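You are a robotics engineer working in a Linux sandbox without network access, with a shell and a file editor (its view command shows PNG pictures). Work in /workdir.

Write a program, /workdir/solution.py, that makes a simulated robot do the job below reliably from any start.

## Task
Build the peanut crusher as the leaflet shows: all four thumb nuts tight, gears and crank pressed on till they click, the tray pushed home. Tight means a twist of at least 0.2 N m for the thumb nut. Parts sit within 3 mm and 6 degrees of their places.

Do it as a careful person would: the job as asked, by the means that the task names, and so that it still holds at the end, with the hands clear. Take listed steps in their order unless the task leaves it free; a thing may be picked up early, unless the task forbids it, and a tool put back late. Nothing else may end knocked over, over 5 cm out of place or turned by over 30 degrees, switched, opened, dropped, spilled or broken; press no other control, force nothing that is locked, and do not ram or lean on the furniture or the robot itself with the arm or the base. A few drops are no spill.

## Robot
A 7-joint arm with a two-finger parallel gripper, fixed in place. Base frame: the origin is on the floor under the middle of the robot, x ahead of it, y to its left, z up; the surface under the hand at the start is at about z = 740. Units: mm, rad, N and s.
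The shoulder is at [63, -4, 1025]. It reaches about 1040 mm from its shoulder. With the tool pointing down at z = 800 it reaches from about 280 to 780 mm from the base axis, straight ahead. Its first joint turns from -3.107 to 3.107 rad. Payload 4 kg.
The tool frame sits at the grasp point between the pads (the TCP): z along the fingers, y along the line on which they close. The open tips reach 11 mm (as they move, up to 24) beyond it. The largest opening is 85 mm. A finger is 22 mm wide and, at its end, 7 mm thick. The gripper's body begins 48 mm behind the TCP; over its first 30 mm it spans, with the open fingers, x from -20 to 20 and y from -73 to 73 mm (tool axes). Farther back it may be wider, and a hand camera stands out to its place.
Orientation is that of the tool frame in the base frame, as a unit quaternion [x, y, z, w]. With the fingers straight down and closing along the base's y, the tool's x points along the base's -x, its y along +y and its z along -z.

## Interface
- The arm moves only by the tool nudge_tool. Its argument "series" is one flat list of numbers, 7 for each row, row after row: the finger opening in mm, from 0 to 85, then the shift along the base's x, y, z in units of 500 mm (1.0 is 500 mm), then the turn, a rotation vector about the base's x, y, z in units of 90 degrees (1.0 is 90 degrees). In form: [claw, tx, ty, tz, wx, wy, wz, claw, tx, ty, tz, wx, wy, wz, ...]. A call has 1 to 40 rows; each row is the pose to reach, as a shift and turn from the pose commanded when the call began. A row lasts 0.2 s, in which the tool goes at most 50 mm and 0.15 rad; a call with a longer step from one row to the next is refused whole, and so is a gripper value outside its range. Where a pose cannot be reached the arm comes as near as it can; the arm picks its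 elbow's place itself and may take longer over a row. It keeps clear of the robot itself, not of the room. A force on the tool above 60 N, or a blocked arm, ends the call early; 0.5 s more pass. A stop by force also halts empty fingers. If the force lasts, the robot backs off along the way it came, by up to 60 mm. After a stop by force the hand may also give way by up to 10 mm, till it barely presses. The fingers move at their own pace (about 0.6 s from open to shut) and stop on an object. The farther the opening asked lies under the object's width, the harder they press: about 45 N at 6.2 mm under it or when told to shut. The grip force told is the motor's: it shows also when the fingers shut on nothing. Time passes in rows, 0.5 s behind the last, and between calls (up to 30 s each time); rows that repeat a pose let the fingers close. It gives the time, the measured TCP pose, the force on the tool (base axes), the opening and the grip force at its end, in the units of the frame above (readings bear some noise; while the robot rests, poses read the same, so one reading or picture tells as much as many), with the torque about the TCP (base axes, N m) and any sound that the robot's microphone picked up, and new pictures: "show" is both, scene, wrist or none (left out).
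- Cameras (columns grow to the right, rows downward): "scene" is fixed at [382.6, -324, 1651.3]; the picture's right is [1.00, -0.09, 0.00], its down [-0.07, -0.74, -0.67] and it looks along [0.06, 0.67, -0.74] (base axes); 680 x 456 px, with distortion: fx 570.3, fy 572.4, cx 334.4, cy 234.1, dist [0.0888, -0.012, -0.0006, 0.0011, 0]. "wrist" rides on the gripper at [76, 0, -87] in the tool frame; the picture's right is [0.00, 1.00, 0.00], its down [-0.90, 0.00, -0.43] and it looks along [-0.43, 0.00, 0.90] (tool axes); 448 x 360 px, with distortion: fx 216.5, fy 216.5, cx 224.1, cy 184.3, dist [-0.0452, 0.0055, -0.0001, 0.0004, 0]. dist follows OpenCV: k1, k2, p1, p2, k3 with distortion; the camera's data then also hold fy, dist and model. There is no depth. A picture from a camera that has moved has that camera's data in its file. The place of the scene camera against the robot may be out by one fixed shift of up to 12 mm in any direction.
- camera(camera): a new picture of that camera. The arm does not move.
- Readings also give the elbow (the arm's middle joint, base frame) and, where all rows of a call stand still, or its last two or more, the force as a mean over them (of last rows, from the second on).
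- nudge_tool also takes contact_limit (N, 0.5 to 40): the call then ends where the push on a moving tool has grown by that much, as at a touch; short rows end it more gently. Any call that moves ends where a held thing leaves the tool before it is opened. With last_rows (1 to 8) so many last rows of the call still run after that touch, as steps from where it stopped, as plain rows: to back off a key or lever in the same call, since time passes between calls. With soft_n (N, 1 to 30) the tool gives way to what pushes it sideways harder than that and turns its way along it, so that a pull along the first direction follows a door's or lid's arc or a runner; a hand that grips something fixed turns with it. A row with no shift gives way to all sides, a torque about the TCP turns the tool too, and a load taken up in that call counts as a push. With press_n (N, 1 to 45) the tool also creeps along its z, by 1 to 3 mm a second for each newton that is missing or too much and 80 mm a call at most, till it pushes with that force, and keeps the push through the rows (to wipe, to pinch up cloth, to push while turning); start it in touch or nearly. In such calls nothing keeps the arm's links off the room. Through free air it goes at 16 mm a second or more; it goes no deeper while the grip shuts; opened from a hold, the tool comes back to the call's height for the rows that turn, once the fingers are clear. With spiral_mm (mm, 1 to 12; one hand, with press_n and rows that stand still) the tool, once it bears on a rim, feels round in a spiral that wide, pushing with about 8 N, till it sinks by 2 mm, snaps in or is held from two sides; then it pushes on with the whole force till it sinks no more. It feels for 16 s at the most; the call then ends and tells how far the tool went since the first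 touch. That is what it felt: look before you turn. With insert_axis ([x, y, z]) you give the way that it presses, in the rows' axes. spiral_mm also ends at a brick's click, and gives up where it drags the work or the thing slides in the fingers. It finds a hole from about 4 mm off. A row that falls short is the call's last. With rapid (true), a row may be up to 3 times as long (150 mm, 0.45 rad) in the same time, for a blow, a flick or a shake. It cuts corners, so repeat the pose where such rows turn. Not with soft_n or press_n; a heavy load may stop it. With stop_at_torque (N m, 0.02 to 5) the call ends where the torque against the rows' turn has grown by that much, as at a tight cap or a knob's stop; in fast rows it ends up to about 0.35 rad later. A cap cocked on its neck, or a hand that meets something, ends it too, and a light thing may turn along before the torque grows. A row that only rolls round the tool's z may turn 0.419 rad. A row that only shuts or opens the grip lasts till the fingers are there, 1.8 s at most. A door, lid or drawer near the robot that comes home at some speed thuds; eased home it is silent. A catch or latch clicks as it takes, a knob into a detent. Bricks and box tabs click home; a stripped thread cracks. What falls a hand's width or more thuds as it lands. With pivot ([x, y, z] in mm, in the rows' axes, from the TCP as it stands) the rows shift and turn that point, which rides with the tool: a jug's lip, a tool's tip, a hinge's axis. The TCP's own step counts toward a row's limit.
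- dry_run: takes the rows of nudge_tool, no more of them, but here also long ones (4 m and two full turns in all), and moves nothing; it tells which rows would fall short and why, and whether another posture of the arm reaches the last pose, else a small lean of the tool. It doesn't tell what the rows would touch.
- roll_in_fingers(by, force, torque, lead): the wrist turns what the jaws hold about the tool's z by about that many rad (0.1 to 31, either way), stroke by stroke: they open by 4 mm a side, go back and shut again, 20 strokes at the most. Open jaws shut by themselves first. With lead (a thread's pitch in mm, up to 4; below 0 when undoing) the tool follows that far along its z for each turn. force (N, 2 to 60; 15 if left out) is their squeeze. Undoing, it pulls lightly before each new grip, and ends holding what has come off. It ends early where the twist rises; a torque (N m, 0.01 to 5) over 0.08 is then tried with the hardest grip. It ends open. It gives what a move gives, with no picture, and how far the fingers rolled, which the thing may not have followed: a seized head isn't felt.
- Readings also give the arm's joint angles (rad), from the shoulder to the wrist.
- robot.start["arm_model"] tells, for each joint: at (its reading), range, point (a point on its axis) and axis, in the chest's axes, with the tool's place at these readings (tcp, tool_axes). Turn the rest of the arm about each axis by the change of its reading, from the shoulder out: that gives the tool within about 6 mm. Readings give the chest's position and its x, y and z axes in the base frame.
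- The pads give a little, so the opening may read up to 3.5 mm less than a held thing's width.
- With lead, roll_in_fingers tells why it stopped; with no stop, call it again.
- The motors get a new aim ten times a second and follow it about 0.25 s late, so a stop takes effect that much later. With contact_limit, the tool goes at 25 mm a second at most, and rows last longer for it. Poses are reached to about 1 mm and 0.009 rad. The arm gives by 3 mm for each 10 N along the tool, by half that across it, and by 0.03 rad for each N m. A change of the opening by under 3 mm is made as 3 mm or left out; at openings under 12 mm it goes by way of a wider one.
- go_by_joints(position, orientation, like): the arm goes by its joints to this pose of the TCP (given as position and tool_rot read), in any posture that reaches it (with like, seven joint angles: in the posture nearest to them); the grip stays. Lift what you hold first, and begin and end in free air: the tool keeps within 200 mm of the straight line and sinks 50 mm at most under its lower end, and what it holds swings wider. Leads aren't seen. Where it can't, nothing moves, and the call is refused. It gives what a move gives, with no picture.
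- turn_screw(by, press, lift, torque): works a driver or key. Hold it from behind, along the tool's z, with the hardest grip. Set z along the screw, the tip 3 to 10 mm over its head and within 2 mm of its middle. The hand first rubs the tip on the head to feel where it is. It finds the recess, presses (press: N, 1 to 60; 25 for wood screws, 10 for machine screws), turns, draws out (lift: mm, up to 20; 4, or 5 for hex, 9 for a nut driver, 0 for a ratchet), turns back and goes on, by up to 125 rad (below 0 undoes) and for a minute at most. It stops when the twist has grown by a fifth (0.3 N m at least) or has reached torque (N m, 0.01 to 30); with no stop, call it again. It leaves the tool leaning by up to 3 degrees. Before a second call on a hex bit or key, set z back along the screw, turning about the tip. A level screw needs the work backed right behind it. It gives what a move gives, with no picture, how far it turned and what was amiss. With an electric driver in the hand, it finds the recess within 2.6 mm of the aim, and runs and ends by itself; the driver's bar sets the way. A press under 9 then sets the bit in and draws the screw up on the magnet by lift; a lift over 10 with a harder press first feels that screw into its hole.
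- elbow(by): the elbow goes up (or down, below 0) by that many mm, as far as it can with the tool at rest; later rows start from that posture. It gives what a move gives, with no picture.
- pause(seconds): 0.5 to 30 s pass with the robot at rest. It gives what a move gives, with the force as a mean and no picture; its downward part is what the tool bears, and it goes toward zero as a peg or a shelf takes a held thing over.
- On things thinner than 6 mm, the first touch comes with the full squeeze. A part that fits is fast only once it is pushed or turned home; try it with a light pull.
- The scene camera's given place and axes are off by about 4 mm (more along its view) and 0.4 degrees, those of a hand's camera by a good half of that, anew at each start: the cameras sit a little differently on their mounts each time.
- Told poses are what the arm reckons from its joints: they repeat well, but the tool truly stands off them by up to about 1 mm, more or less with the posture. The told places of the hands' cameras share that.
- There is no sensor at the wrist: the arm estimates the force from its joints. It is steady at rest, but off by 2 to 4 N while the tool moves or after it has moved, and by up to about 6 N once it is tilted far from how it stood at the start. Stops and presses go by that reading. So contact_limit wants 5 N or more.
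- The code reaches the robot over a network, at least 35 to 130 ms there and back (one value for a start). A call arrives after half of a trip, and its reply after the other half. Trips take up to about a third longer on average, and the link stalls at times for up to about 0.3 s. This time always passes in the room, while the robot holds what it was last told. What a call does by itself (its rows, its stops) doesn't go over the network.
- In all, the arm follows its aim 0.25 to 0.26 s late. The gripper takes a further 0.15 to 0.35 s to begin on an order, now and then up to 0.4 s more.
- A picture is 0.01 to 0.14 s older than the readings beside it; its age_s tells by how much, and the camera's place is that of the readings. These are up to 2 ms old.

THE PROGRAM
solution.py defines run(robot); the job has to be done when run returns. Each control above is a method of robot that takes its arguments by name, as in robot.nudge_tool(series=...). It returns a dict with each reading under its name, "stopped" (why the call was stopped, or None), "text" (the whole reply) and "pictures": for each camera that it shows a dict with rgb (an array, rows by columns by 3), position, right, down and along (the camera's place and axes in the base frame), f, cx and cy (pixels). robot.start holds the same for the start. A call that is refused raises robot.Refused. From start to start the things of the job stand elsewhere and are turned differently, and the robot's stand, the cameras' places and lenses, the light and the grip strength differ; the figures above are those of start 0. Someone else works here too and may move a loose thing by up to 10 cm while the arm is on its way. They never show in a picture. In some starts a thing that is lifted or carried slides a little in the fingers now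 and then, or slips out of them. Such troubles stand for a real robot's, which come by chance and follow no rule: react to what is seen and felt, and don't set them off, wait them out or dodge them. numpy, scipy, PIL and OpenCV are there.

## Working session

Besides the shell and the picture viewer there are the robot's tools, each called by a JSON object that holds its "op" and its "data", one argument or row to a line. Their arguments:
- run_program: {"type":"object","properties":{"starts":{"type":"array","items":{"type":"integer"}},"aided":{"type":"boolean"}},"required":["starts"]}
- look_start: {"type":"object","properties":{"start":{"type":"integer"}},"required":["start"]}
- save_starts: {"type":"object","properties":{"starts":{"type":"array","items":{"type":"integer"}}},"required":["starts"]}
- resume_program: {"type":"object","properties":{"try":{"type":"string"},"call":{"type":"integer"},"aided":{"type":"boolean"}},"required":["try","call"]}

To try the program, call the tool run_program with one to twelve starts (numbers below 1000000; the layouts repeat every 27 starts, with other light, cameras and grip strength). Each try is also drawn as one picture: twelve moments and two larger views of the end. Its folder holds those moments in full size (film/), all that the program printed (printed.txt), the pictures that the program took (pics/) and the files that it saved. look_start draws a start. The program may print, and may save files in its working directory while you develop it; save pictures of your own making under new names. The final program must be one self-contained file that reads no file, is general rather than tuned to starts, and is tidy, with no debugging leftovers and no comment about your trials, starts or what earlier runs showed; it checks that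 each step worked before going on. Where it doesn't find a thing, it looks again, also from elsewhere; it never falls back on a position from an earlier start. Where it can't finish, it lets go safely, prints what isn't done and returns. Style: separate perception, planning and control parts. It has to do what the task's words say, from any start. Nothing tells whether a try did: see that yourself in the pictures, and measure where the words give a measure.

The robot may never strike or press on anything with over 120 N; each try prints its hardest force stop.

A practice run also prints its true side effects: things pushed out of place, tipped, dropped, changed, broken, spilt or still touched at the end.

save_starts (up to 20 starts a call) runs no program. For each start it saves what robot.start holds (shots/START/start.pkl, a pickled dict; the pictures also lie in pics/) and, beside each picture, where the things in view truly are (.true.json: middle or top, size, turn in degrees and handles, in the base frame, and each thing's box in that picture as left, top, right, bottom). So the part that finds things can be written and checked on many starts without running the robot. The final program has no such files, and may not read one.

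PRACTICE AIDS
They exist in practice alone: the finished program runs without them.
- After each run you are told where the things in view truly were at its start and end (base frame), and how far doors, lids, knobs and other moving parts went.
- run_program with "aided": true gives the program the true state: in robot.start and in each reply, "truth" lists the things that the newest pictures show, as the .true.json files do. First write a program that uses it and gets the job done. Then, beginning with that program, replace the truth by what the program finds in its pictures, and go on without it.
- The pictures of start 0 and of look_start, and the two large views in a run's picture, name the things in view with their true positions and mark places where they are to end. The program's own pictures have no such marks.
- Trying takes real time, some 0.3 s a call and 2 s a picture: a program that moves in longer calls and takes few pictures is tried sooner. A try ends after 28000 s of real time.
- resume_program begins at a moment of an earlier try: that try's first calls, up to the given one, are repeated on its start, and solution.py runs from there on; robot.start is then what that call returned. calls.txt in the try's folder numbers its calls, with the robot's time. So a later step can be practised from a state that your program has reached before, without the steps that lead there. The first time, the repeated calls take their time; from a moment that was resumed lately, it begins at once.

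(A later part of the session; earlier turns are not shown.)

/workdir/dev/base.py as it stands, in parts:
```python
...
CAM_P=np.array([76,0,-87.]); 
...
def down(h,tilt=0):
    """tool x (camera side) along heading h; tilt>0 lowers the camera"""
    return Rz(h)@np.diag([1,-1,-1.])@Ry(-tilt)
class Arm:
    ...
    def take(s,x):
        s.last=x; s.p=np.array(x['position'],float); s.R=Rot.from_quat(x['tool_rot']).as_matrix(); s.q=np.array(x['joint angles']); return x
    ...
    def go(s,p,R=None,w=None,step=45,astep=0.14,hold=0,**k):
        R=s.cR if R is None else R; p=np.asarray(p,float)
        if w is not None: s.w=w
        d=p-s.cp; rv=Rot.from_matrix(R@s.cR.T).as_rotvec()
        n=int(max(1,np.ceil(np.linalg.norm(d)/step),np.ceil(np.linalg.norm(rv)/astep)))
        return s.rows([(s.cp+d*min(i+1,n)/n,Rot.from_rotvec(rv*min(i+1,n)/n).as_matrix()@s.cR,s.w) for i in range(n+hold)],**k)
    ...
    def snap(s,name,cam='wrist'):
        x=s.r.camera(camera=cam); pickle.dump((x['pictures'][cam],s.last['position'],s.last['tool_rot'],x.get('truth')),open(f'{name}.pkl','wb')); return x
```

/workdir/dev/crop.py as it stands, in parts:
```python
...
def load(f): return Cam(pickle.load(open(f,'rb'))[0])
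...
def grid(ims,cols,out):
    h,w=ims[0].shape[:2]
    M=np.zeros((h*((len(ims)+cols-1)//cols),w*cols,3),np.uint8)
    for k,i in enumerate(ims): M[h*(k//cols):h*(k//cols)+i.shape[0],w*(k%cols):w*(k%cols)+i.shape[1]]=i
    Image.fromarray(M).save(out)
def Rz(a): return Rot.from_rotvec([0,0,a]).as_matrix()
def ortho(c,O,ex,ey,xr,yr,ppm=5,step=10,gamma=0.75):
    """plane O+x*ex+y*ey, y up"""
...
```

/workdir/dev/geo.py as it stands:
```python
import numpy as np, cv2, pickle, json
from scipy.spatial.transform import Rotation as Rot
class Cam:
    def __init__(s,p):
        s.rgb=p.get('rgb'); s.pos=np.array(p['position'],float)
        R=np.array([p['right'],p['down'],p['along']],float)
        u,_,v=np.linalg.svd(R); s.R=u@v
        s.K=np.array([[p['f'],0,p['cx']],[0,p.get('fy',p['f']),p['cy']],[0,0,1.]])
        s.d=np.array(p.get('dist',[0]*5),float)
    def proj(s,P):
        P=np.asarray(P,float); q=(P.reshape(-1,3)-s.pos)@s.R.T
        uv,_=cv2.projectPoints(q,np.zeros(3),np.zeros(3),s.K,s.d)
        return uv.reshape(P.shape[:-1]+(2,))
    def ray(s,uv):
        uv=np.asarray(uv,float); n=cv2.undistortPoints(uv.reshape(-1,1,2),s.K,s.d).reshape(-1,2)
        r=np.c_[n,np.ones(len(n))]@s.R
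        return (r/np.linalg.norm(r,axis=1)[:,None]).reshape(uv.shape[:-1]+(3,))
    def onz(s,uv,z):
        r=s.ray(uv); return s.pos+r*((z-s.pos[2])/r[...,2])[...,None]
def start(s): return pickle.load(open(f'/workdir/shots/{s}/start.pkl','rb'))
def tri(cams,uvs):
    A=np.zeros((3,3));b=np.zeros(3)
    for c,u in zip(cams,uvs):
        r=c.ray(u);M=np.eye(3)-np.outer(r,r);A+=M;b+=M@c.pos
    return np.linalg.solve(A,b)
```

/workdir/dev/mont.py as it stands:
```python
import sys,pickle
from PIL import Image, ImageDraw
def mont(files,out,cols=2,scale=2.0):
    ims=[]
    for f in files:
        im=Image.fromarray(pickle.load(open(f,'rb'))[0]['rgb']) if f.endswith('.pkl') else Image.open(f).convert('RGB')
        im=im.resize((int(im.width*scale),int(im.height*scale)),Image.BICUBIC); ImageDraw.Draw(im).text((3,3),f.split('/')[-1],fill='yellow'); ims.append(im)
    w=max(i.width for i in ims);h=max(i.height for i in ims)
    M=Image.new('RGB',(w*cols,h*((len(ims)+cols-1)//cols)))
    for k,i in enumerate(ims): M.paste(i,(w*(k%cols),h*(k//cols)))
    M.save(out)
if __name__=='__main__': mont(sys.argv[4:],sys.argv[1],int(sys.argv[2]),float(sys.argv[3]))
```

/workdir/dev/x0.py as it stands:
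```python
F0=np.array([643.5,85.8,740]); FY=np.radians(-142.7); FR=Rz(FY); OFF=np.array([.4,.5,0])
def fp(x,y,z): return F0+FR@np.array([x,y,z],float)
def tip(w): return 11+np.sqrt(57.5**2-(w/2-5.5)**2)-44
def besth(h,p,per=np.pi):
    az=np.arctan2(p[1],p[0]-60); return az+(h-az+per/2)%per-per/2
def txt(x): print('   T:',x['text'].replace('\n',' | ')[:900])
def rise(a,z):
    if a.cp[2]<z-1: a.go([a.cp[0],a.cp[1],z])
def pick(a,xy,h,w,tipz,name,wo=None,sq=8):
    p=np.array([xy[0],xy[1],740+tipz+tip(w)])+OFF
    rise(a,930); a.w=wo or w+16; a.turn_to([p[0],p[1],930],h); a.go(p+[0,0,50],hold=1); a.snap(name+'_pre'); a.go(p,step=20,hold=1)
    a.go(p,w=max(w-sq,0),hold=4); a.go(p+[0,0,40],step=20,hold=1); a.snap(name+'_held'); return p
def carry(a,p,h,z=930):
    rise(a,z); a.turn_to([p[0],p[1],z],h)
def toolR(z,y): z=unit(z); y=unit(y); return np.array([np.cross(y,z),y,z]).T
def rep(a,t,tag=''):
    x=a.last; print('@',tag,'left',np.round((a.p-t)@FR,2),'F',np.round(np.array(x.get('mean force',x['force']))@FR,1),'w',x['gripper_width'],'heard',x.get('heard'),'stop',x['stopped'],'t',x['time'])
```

View /workdir/runs/016_start114/film.png

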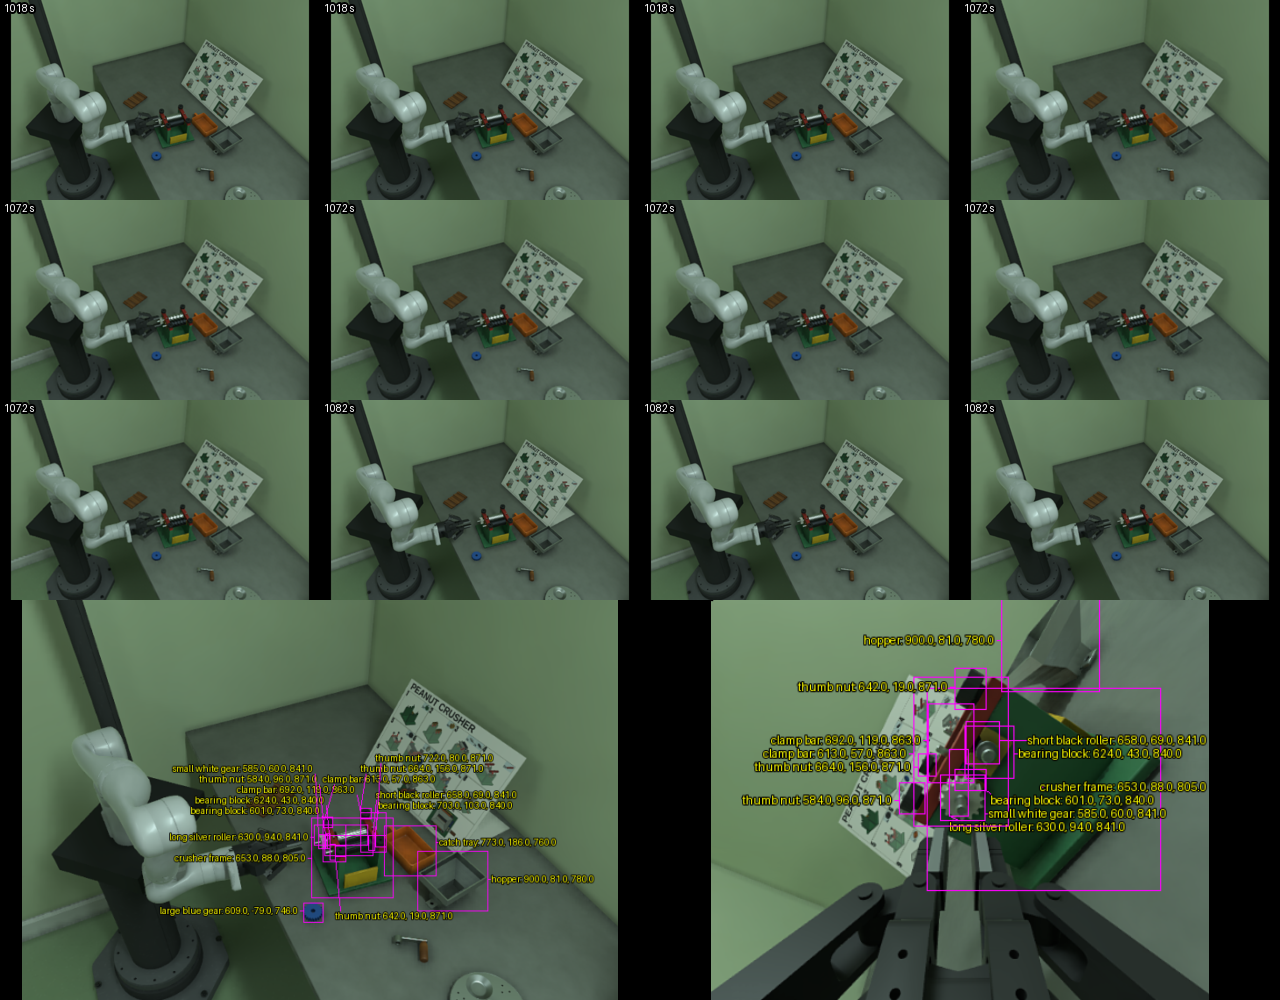

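```bash
cd /workdir; python3 - <<'E'
import json,pickle
d=json.load(open('shots/6/pics/000_scene.true.json')); print({k:v for k,v in d.items() if k!='things'}); print(set(k for t in d['things'] for k in t))
for t in pickle.load(open('runs/016_start114/after.pkl','rb'))[3]: print({k:v for k,v in t.items() if k!='box'})
E
cat runs/016_start114/printed.txt
```

```text
{'time_s': 0.0}
{'size', 'yaw', 'foot_top_z', 'centre', 'box', 'name', 'tilt'}
{'name': 'crusher frame', 'centre': [653.0, 88.0, 805.0], 'size': [170.0, 150.0, 131.0], 'yaw': -143.0, 'tilt': 0, 'foot_top_z': [740.0, 871.0]}
{'name': 'bearing block', 'centre': [703.0, 103.0, 840.0], 'size': [21.0, 30.0, 24.0], 'yaw': -143.0, 'tilt': 0, 'foot_top_z': [828.0, 852.0]}
{'name': 'bearing block', 'centre': [601.0, 73.0, 840.0], 'size': [21.0, 30.0, 24.0], 'yaw': -143.0, 'tilt': 0, 'foot_top_z': [828.0, 852.0]}
{'name': 'bearing block', 'centre': [624.0, 43.0, 840.0], 'size': [21.0, 30.0, 24.0], 'yaw': -143.0, 'tilt': 0, 'foot_top_z': [828.0, 852.0]}
{'name': 'long silver roller', 'centre': [630.0, 94.0, 841.0], 'size': [35.0, 35.0, 155.0], 'yaw': 127.0, 'tilt': 90, 'foot_top_z': [821.0, 862.0]}
{'name': 'short black roller', 'centre': [658.0, 69.0, 841.0], 'size': [35.0, 35.0, 138.0], 'yaw': -53.0, 'tilt': 90, 'foot_top_z': [821.0, 861.0]}
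{'name': 'clamp bar', 'centre': [692.0, 119.0, 863.0], 'size': [16.0, 124.0, 22.0], 'yaw': -143.0, 'tilt': 0, 'foot_top_z': [852.0, 874.0]}
{'name': 'clamp bar', 'centre': [613.0, 57.0, 863.0], 'size': [16.0, 124.0, 22.0], 'yaw': -142.0, 'tilt': 0, 'foot_top_z': [852.0, 874.0]}
{'name': 'hopper', 'centre': [900.0, 81.0, 780.0], 'size': [124.0, 96.0, 81.0], 'yaw': -127.0, 'tilt': 0, 'foot_top_z': [740.0, 821.0]}
{'name': 'catch tray', 'centre': [773.0, 186.0, 760.0], 'size': [82.0, 142.0, 40.0], 'yaw': -129.0, 'tilt': 0, 'foot_top_z': [740.0, 780.0]}
{'name': 'thumb nut', 'centre': [642.0, 19.0, 871.0], 'size': [25.0, 24.0, 15.0], 'yaw': 174.0, 'tilt': 0, 'foot_top_z': [864.0, 879.0]}
{'name': 'thumb nut', 'centre': [664.0, 156.0, 871.0], 'size': [25.0, 24.0, 15.0], 'yaw': 167.0, 'tilt': 0, 'foot_top_z': [864.0, 879.0]}
{'name': 'thumb nut', 'centre': [584.0, 96.0, 871.0], 'size': [25.0, 24.0, 15.0], 'yaw': -129.0, 'tilt': 0, 'foot_top_z': [864.0, 879.0]}
{'name': 'thumb nut', 'centre': [722.0, 80.0, 871.0], 'size': [25.0, 24.0, 15.0], 'yaw': -74.0, 'tilt': 0, 'foot_top_z': [864.0, 879.0]}
{'name': 'small white gear', 'centre': [585.0, 60.0, 841.0], 'size': [29.0, 29.0, 12.0], 'yaw': 127.0, 'tilt': 90, 'foot_top_z': [821.0, 861.0]}
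{'name': 'large blue gear', 'centre': [609.0, -79.0, 746.0], 'size': [43.0, 43.0, 12.0], 'yaw': 12.0, 'tilt': 0, 'foot_top_z': [740.0, 752.0]}
```

```bash
cd /workdir/dev && cat >> x0.py <<'E'
def jgo(a,p,R,like):
    x=a.take(a.r.go_by_joints(position=[float(v) for v in p],orientation=[float(v) for v in Rot.from_matrix(R).as_quat()],like=[float(v) for v in like])); a.cp=np.array(p,float); a.cR=R; print('jgo',a.p-p,a.q,x['stopped'],x.get('heard')); return x
E
cat > e11.py <<'E'
def run(robot):
    import contextlib
    global F0
    F0=np.array([643.6,84.9,740])
    with open('log.txt','w') as f, contextlib.redirect_stdout(f):
        a=Arm(robot); X,Y,Z=FR.T; a.w=16; w=28.1; RH=a.cR.copy(); qh=a.q.copy()
        t=fp(65+2+tip(w),-18.7,101); a.cp=t.copy()
        a.go(t-X*7,hold=3); a.go(t-X*3,hold=1); a.go(t-X*3,w=36,hold=3); a.go(t+X*45,hold=1); a.go(a.cp+Z*70); ph=a.cp.copy()
        for k,(h,dx) in enumerate(((FY+np.pi,64),(FY+np.pi,60),(FY+np.pi/2,64))):
            R=down(h,0.43); p=fp(dx,-18.7,101+140)-R@CAM_P
            if k==0: jgo(a,p+Z*40,R,[0,.6,0,1.5,0,1,.5])
            a.w=85; a.go(a.cp+Z*20); a.go(p+Z*30,R); a.go(p+Z*25,R,hold=2); a.snap(f'top{k}')
        a.go(a.cp+Z*50); jgo(a,ph,RH,qh); a.go(ph-Z*70,w=13,hold=3)
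        t=fp(77+tip(13),-18.7,101); a.go(t+X*3,hold=1)
        for d in range(-20,-260,-20):
            a.go(t+X*d,step=4,hold=3); rep(a,t,d)
            if a.last.get('heard') or a.last['stopped'] or np.linalg.norm(a.last['force'])>45: break
        a.snap('pushed','scene'); a.go(a.p+X*40,hold=1); a.snap('after')
E
cat base.py x0.py e11.py > ../solution.py
```

```text
(no output)
```

{"op": "resume_program", "data": {
  "try": "014_start114",
  "call": 231,
  "aided": true
}}

```text
start 114: the program ran to its end; ended at 1072 s after 32 calls; force stops 0; side effects: none; picture: runs/017_start114/film.png
truly, at the start (base frame, mm): crusher frame middle [643.0, 85.0, 805.0], turned -143.0 degrees; bearing block middle [306.0, 148.0, 752.0], turned 97.0 degrees; bearing block middle [387.0, 401.0, 752.0], turned 0.0 degrees; bearing block middle [442.0, 118.0, 752.0], turned -80.0 degrees; bearing block middle [209.0, 310.0, 752.0], turned -105.0 degrees; long silver roller middle [364.0, 207.0, 765.0], turned -113.0 degrees; short black roller middle [384.0, 276.0, 765.0], turned -113.0 degrees; clamp bar middle [512.0, 291.0, 751.0], turned -140.0 degrees; clamp bar middle [409.0, 554.0, 751.0], turned -112.0 degrees; hopper middle [900.0, 81.0, 780.0], turned -127.0 degrees; catch tray middle [773.0, 186.0, 760.0], turned -129.0 degrees; thumb nut middle [476.0, 411.0, 747.0], turned -62.0 degrees; thumb nut middle [294.0, 443.0, 747.0], turned -123.0 degrees; thumb nut middle [306.0, 387.0, 747.0], turned -63.0 degrees; thumb nut middle [330.0, 477.0, 747.0], turned 1.0 degrees; small white gear middle [506.0, 189.0, 746.0], turned -166.0 degrees
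truly, at the end (base frame, mm): crusher frame middle [744.0, 138.0, 805.0], turned -150.0 degrees; bearing block middle [796.0, 147.0, 840.0], turned -150.0 degrees; bearing block middle [691.0, 129.0, 840.0], turned -150.0 degrees; bearing block middle [709.0, 97.0, 840.0], turned -150.0 degrees; long silver roller middle [719.0, 146.0, 841.0], turned 119.0 degrees; short black roller middle [745.0, 118.0, 841.0], turned -60.0 degrees; clamp bar middle [787.0, 164.0, 863.0], turned -150.0 degrees; clamp bar middle [701.0, 113.0, 863.0], turned -149.0 degrees; hopper middle [900.0, 81.0, 780.0], turned -127.0 degrees; catch tray middle [846.0, 213.0, 760.0], turned -150.0 degrees; thumb nut middle [725.0, 71.0, 871.0], turned 167.0 degrees; thumb nut middle [764.0, 205.0, 871.0], turned 160.0 degrees; thumb nut middle [677.0, 155.0, 871.0], turned -136.0 degrees; thumb nut middle [811.0, 121.0, 871.0], turned -81.0 degrees; small white gear middle [672.0, 119.0, 841.0], turned 119.0 degrees; large blue gear middle [609.0, -79.0, 746.0], turned 12.0 degrees
```

```bash
cd /workdir/runs/017_start114 && grep '^@\|T:\|jgo' log.txt | cut -c1-190; cd /workdir/dev; python3 - <<'E'
from crop import *
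F=np.array([643.6,84.9,740]);R=Rz(np.radians(-142.7))
grid([ortho(load(f'../runs/017_start114/top{k}.pkl'),F+[0,0,101],R[:,0],R[:,1],(35,100),(-40,35),ppm=9,step=5) for k in range(3)],3,'/tmp/a.png')
E
```

```text
jgo [ 0.34474631 -0.05172948  0.49783924] [0.307 0.644 0.314 1.29  0.058 1.583 0.623] None None
jgo [ 0.50562505  0.45469836 -0.2       ] [-0.634  1.122  0.038  2.354 -1.815  1.693  2.405] None None
@ -20 left [-13.04   0.98  -0.1 ] F [16.3 -2.8  1.5] w 12.9 heard None stop None t 1057.6
@ -40 left [-34.17   0.47  -0.4 ] F [14.5 -4.7  0.5] w 12.9 heard None stop None t 1059.8
@ -60 left [-54.67   0.13  -0.3 ] F [12.3 -2.7  0.6] w 12.9 heard None stop None t 1061.9
@ -80 left [-71.95  -0.28  -0.7 ] F [18.3 -4.7  0.3] w 13.3 heard None stop None t 1064.0
@ -100 left [-92.47   0.51  -0.7 ] F [16.1 -4.7  2.2] w 13.3 heard None stop None t 1066.2
@ -120 left [-1.1339e+02  1.1000e-01 -5.0000e-01] F [15.1 -2.2 -0.3] w 13.3 heard None stop None t 1068.5
@ -140 left [-118.37    7.93    1.6 ] F [48.1 -1.3  8.6] w 12.9 heard snap stop None t 1070.7
```

View /tmp/a.png

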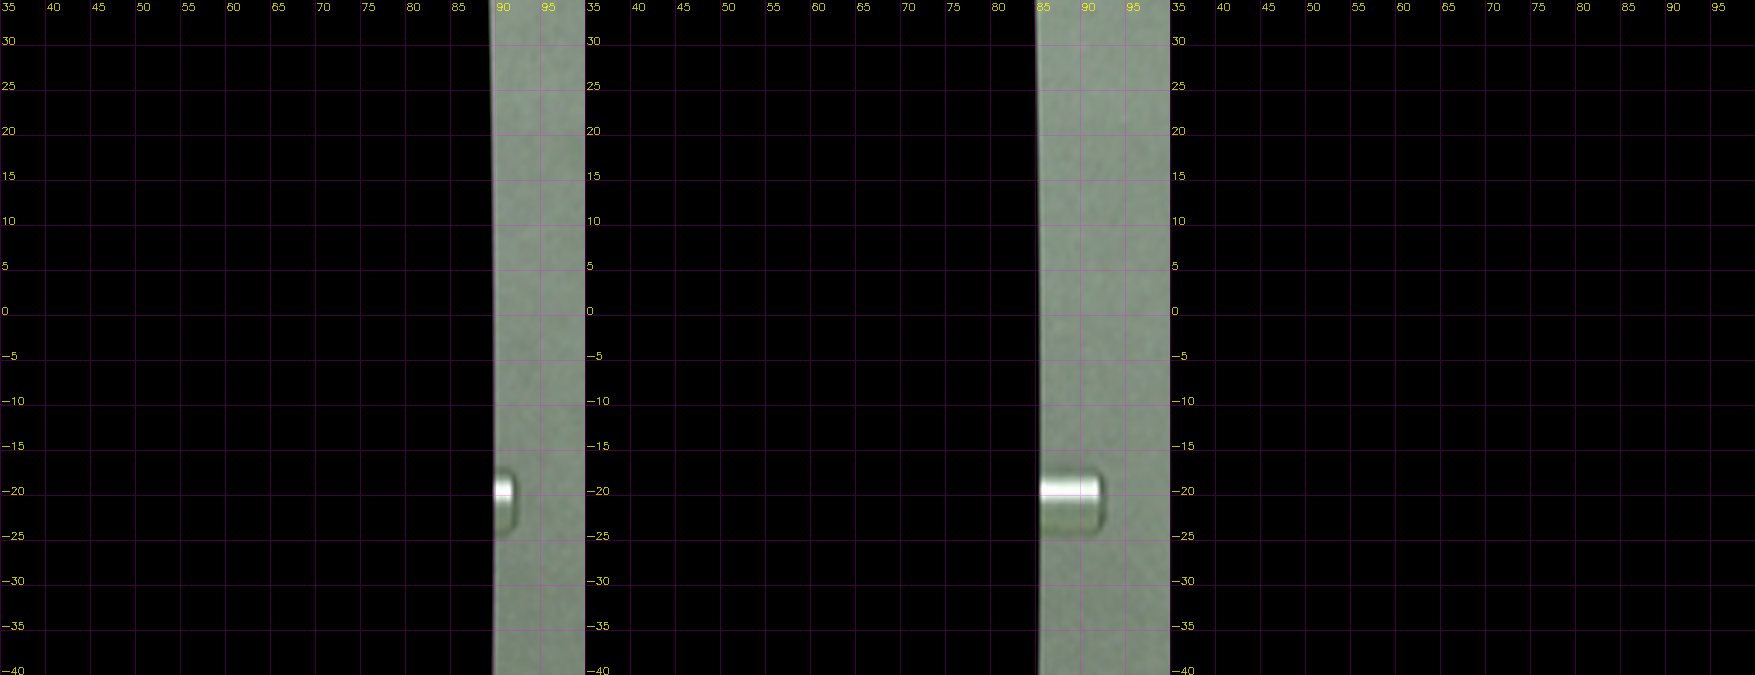

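```bash
cd /workdir/dev
cat > e11.py <<'E'
def run(robot):
    import contextlib
    global F0
    F0=np.array([643.6,84.9,740])
    with open('log.txt','w') as f, contextlib.redirect_stdout(f):
        a=Arm(robot); X,Y,Z=FR.T; a.w=16; w=28.1; RH=a.cR.copy(); qh=a.q.copy()
        t=fp(65+2+tip(w),-18.7,101); a.cp=t.copy()
        a.go(t-X*7,hold=3); a.go(t-X*3,hold=1); a.go(t-X*3,w=36,hold=3); a.go(t+X*45,hold=1); a.go(a.cp+Z*70)
        th=np.radians(40); z=-X*np.cos(th)-Z*np.sin(th); R=toolR(z,np.cross(z,Z)); 
        t=fp(76.7,-18.7,101+14)-z*tip(5)-R[:,0]*0+R[:,0]*2
        jgo(a,t-z*60,R,[-.3,.6,0,2.2,-1,.8,1]); a.go(t-z*15,w=0,hold=4); a.snap('pre'); a.snap('pre_sc','scene')
        for d in (0,4,8,10,12,14,16,18,20,22,24):
            a.go(t+z*d,step=4,hold=4); rep(a,t,d)
            if a.last.get('heard') or a.last['stopped']: break
        a.snap('pushed'); a.go(a.p-z*40,hold=1); a.snap('after')
E
cat base.py x0.py e11.py > ../solution.py
```

```text
(no output)
```

{"op": "resume_program", "data": {
  "try": "014_start114",
  "call": 231,
  "aided": true
}}

```text
start 114: the program ran to its end; ended at 1051 s after 23 calls; force stops 0; side effects: none; picture: runs/018_start114/film.png
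truly, at the start (base frame, mm): crusher frame middle [643.0, 85.0, 805.0], turned -143.0 degrees; bearing block middle [306.0, 148.0, 752.0], turned 97.0 degrees; bearing block middle [387.0, 401.0, 752.0], turned 0.0 degrees; bearing block middle [442.0, 118.0, 752.0], turned -80.0 degrees; bearing block middle [209.0, 310.0, 752.0], turned -105.0 degrees; long silver roller middle [364.0, 207.0, 765.0], turned -113.0 degrees; short black roller middle [384.0, 276.0, 765.0], turned -113.0 degrees; clamp bar middle [512.0, 291.0, 751.0], turned -140.0 degrees; clamp bar middle [409.0, 554.0, 751.0], turned -112.0 degrees; hopper middle [900.0, 81.0, 780.0], turned -127.0 degrees; catch tray middle [773.0, 186.0, 760.0], turned -129.0 degrees; thumb nut middle [476.0, 411.0, 747.0], turned -62.0 degrees; thumb nut middle [294.0, 443.0, 747.0], turned -123.0 degrees; thumb nut middle [306.0, 387.0, 747.0], turned -63.0 degrees; thumb nut middle [330.0, 477.0, 747.0], turned 1.0 degrees; small white gear middle [506.0, 189.0, 746.0], turned -166.0 degrees
truly, at the end (base frame, mm): crusher frame middle [644.0, 84.0, 805.0], turned -143.0 degrees; bearing block middle [694.0, 100.0, 840.0], turned -143.0 degrees; bearing block middle [593.0, 69.0, 840.0], turned -143.0 degrees; bearing block middle [615.0, 40.0, 840.0], turned -143.0 degrees; long silver roller middle [621.0, 90.0, 841.0], turned 127.0 degrees; short black roller middle [649.0, 65.0, 841.0], turned -52.0 degrees; clamp bar middle [683.0, 115.0, 863.0], turned -143.0 degrees; clamp bar middle [604.0, 54.0, 863.0], turned -142.0 degrees; hopper middle [900.0, 81.0, 780.0], turned -127.0 degrees; catch tray middle [773.0, 186.0, 760.0], turned -129.0 degrees; thumb nut middle [633.0, 16.0, 871.0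], turned 174.0 degrees; thumb nut middle [655.0, 153.0, 871.0], turned 167.0 degrees; thumb nut middle [575.0, 92.0, 871.0], turned -129.0 degrees; thumb nut middle [713.0, 76.0, 871.0], turned -74.0 degrees; small white gear middle [577.0, 56.0, 841.0], turned 127.0 degrees; large blue gear middle [609.0, -79.0, 746.0], turned 12.0 degrees
```

```bash
cd /workdir/runs/018_start114 && grep '^@\|T:\|jgo' log.txt | cut -c1-190; cd /workdir/dev; R=../runs/018_start114; python3 mont.py /tmp/a.png 3 1.2 $R/pre.pkl $R/pushed.pkl $R/after.pkl
```

```text
jgo [-0.13396475 -0.08535508  0.20269749] [-1.225  0.833 -1.175  2.286 -0.23  -0.075  1.307] None None
@ 0 left [-0.38  0.34 -0.13] F [-0.8 -0.6  0.4] w 0.0 heard None stop None t 1034.4
@ 4 left [-1.56  0.6   0.47] F [3.9 1.  7.6] w 0.0 heard None stop None t 1035.9
@ 8 left [-1.71  0.73  0.37] F [11.1  0.6 13.1] w 0.0 heard None stop None t 1037.5
@ 10 left [-1.71  0.73  0.27] F [14.6  0.6 17.9] w 0.0 heard None stop None t 1039.0
@ 12 left [-1.87  0.85  0.27] F [19.1 -0.1 21.3] w 0.0 heard None stop None t 1040.6
@ 14 left [-1.89  0.99  0.27] F [21.9 -0.3 24.1] w 0.0 heard None stop None t 1042.1
@ 16 left [-1.97  1.05  0.27] F [24.6 -0.3 26.7] w 0.0 heard None stop None t 1043.7
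@ 18 left [-2.05  1.11  0.27] F [30.1 -0.5 32.2] w 0.0 heard None stop None t 1045.2
@ 20 left [-2.05  1.11  0.27] F [32.7 -1.  34.9] w 0.0 heard None stop None t 1046.8
@ 22 left [-2.15  1.31  0.17] F [35.1 -1.4 37.7] w 0.0 heard None stop None t 1048.3
@ 24 left [-2.23  1.37  0.17] F [40.5 -1.6 43. ] w 0.0 heard None stop None t 1049.9
```

View /tmp/a.png

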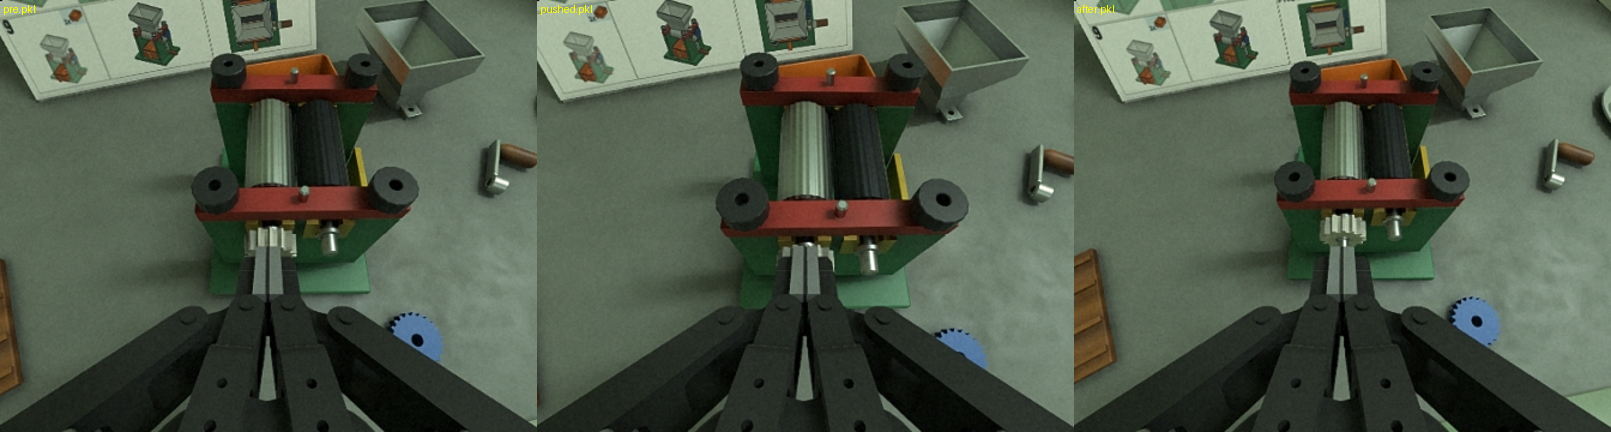

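```bash
cd /workdir; ls dev runs; cat dev/base.py; cat dev/x0.py
```

```text
dev:
base.py
crop.py
e1.py
e10.py
e11.py
e2.py
e3.py
e4.py
e5.py
e6.py
e7.py
e8.py
e9.py
fit0.py
fk.py
geo.py
he0.npy
lay.py
m2.py
m3.py
m4.py
m5.py
m6.py
m_frame.py
mont.py
x0.py

runs:
003_start4
004_start0
005_start0
006_start0
007_start0
008_start109
008_start110
008_start111
008_start112
008_start113
008_start114
009_start114
010_start114
011_start114
012_start114
013_start114
014_start114
015_start114
016_start114
017_start114
018_start114
import numpy as np, pickle, os, sys, time
from scipy.spatial.transform import Rotation as Rot
CAM_P=np.array([76,0,-87.]); 
CAM_R=np.array([[0,1,0],[-0.9027,0,-0.4304],[-0.4304,0,0.9027]])
def unit(v): v=np.asarray(v,float); return v/np.linalg.norm(v)
def wrap(a): return (a+np.pi)%(2*np.pi)-np.pi
def Rz(a): return Rot.from_rotvec([0,0,a]).as_matrix()
def Ry(a): return Rot.from_rotvec([0,a,0]).as_matrix()
def Rx(a): return Rot.from_rotvec([a,0,0]).as_matrix()
def down(h,tilt=0):
    """tool x (camera side) along heading h; tilt>0 lowers the camera"""
    return Rz(h)@np.diag([1,-1,-1.])@Ry(-tilt)
class Arm:
    def __init__(s,robot):
        s.r=robot; s.take(robot.start); s.sync(); s.w=85; s.n=0
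    def take(s,x):
        s.last=x; s.p=np.array(x['position'],float); s.R=Rot.from_quat(x['tool_rot']).as_matrix(); s.q=np.array(x['joint angles']); return x
    def sync(s): s.cp=s.p.copy(); s.cR=s.R.copy()
    def rows(s,poses,**k):
        rows=[[w,*((p-s.cp)/500),*(Rot.from_matrix(R@s.cR.T).as_rotvec()/(np.pi/2))] for p,R,w in poses]
        x=s.take(s.r.nudge_tool(series=[float(v) for r in rows for v in r],**k))
        p,R,w=poses[-1]; s.cp,s.cR=p,R
        e=np.linalg.norm(s.p-p); er=Rot.from_matrix(s.R@R.T).as_rotvec()
        print('go',np.round(p,1),'err',np.round(s.p-p,1),'rot',np.round(er,3),x['stopped'],x.get('heard',''),'F',x['force'],'w',x['gripper_width'],x['grasp_force'],'t',x['time'],'q',s.q)
        if x['stopped'] or 'out of reach' in x['text']: print('   TEXT',x['text'].replace('\n',' | ')); s.sync()
        return x
    def go(s,p,R=None,w=None,step=45,astep=0.14,hold=0,**k):
        R=s.cR if R is None else R; p=np.asarray(p,float)
        if w is not None: s.w=w
        d=p-s.cp; rv=Rot.from_matrix(R@s.cR.T).as_rotvec()
        n=int(max(1,np.ceil(np.linalg.norm(d)/step),np.ceil(np.linalg.norm(rv)/astep)))
        return s.rows([(s.cp+d*min(i+1,n)/n,Rot.from_rotvec(rv*min(i+1,n)/n).as_matrix()@s.cR,s.w) for i in range(n+hold)],**k)
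    def heading(s): y=s.cR[:,1]; return np.arctan2(y[0],-y[1])
    def turn_to(s,p,h,tilt=0):
        h0=s.heading(); az0=np.arctan2(s.cp[1],s.cp[0]-60); az1=np.arctan2(p[1],p[0]-60)
        h0=az0+s.q[6]+wrap(h0-az0-s.q[6]); h1=az1+wrap(h-az1)
        n=int(np.ceil(abs(h1-h0)/2.6+1e-9)); p0=s.cp.copy()
        for i in range(1,n+1): x=s.go(p0+(np.asarray(p)-p0)*i/n,down(h0+(h1-h0)*i/n,tilt*(i==n)))
        return x
    def snap(s,name,cam='wrist'):
        x=s.r.camera(camera=cam); pickle.dump((x['pictures'][cam],s.last['position'],s.last['tool_rot'],x.get('truth')),open(f'{name}.pkl','wb')); return x
F0=np.array([643.5,85.8,740]); FY=np.radians(-142.7); FR=Rz(FY); OFF=np.array([.4,.5,0])
def fp(x,y,z): return F0+FR@np.array([x,y,z],float)
def tip(w): return 11+np.sqrt(57.5**2-(w/2-5.5)**2)-44
def besth(h,p,per=np.pi):
    az=np.arctan2(p[1],p[0]-60); return az+(h-az+per/2)%per-per/2
def txt(x): print('   T:',x['text'].replace('\n',' | ')[:900])
def rise(a,z):
    if a.cp[2]<z-1: a.go([a.cp[0],a.cp[1],z])
def pick(a,xy,h,w,tipz,name,wo=None,sq=8):
    p=np.array([xy[0],xy[1],740+tipz+tip(w)])+OFF
    rise(a,930); a.w=wo or w+16; a.turn_to([p[0],p[1],930],h); a.go(p+[0,0,50],hold=1); a.snap(name+'_pre'); a.go(p,step=20,hold=1)
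    a.go(p,w=max(w-sq,0),hold=4); a.go(p+[0,0,40],step=20,hold=1); a.snap(name+'_held'); return p
def carry(a,p,h,z=930):
    rise(a,z); a.turn_to([p[0],p[1],z],h)
def toolR(z,y): z=unit(z); y=unit(y); return np.array([np.cross(y,z),y,z]).T
def rep(a,t,tag=''):
    x=a.last; print('@',tag,'left',np.round((a.p-t)@FR,2),'F',np.round(np.array(x.get('mean force',x['force']))@FR,1),'w',x['gripper_width'],'heard',x.get('heard'),'stop',x['stopped'],'t',x['time'])
def jgo(a,p,R,like):
    x=a.take(a.r.go_by_joints(position=[float(v) for v in p],orientation=[float(v) for v in Rot.from_matrix(R).as_quat()],like=[float(v) for v in like])); a.cp=np.array(p,float); a.cR=R; print('jgo',a.p-p,a.q,x['stopped'],x.get('heard')); return x
```

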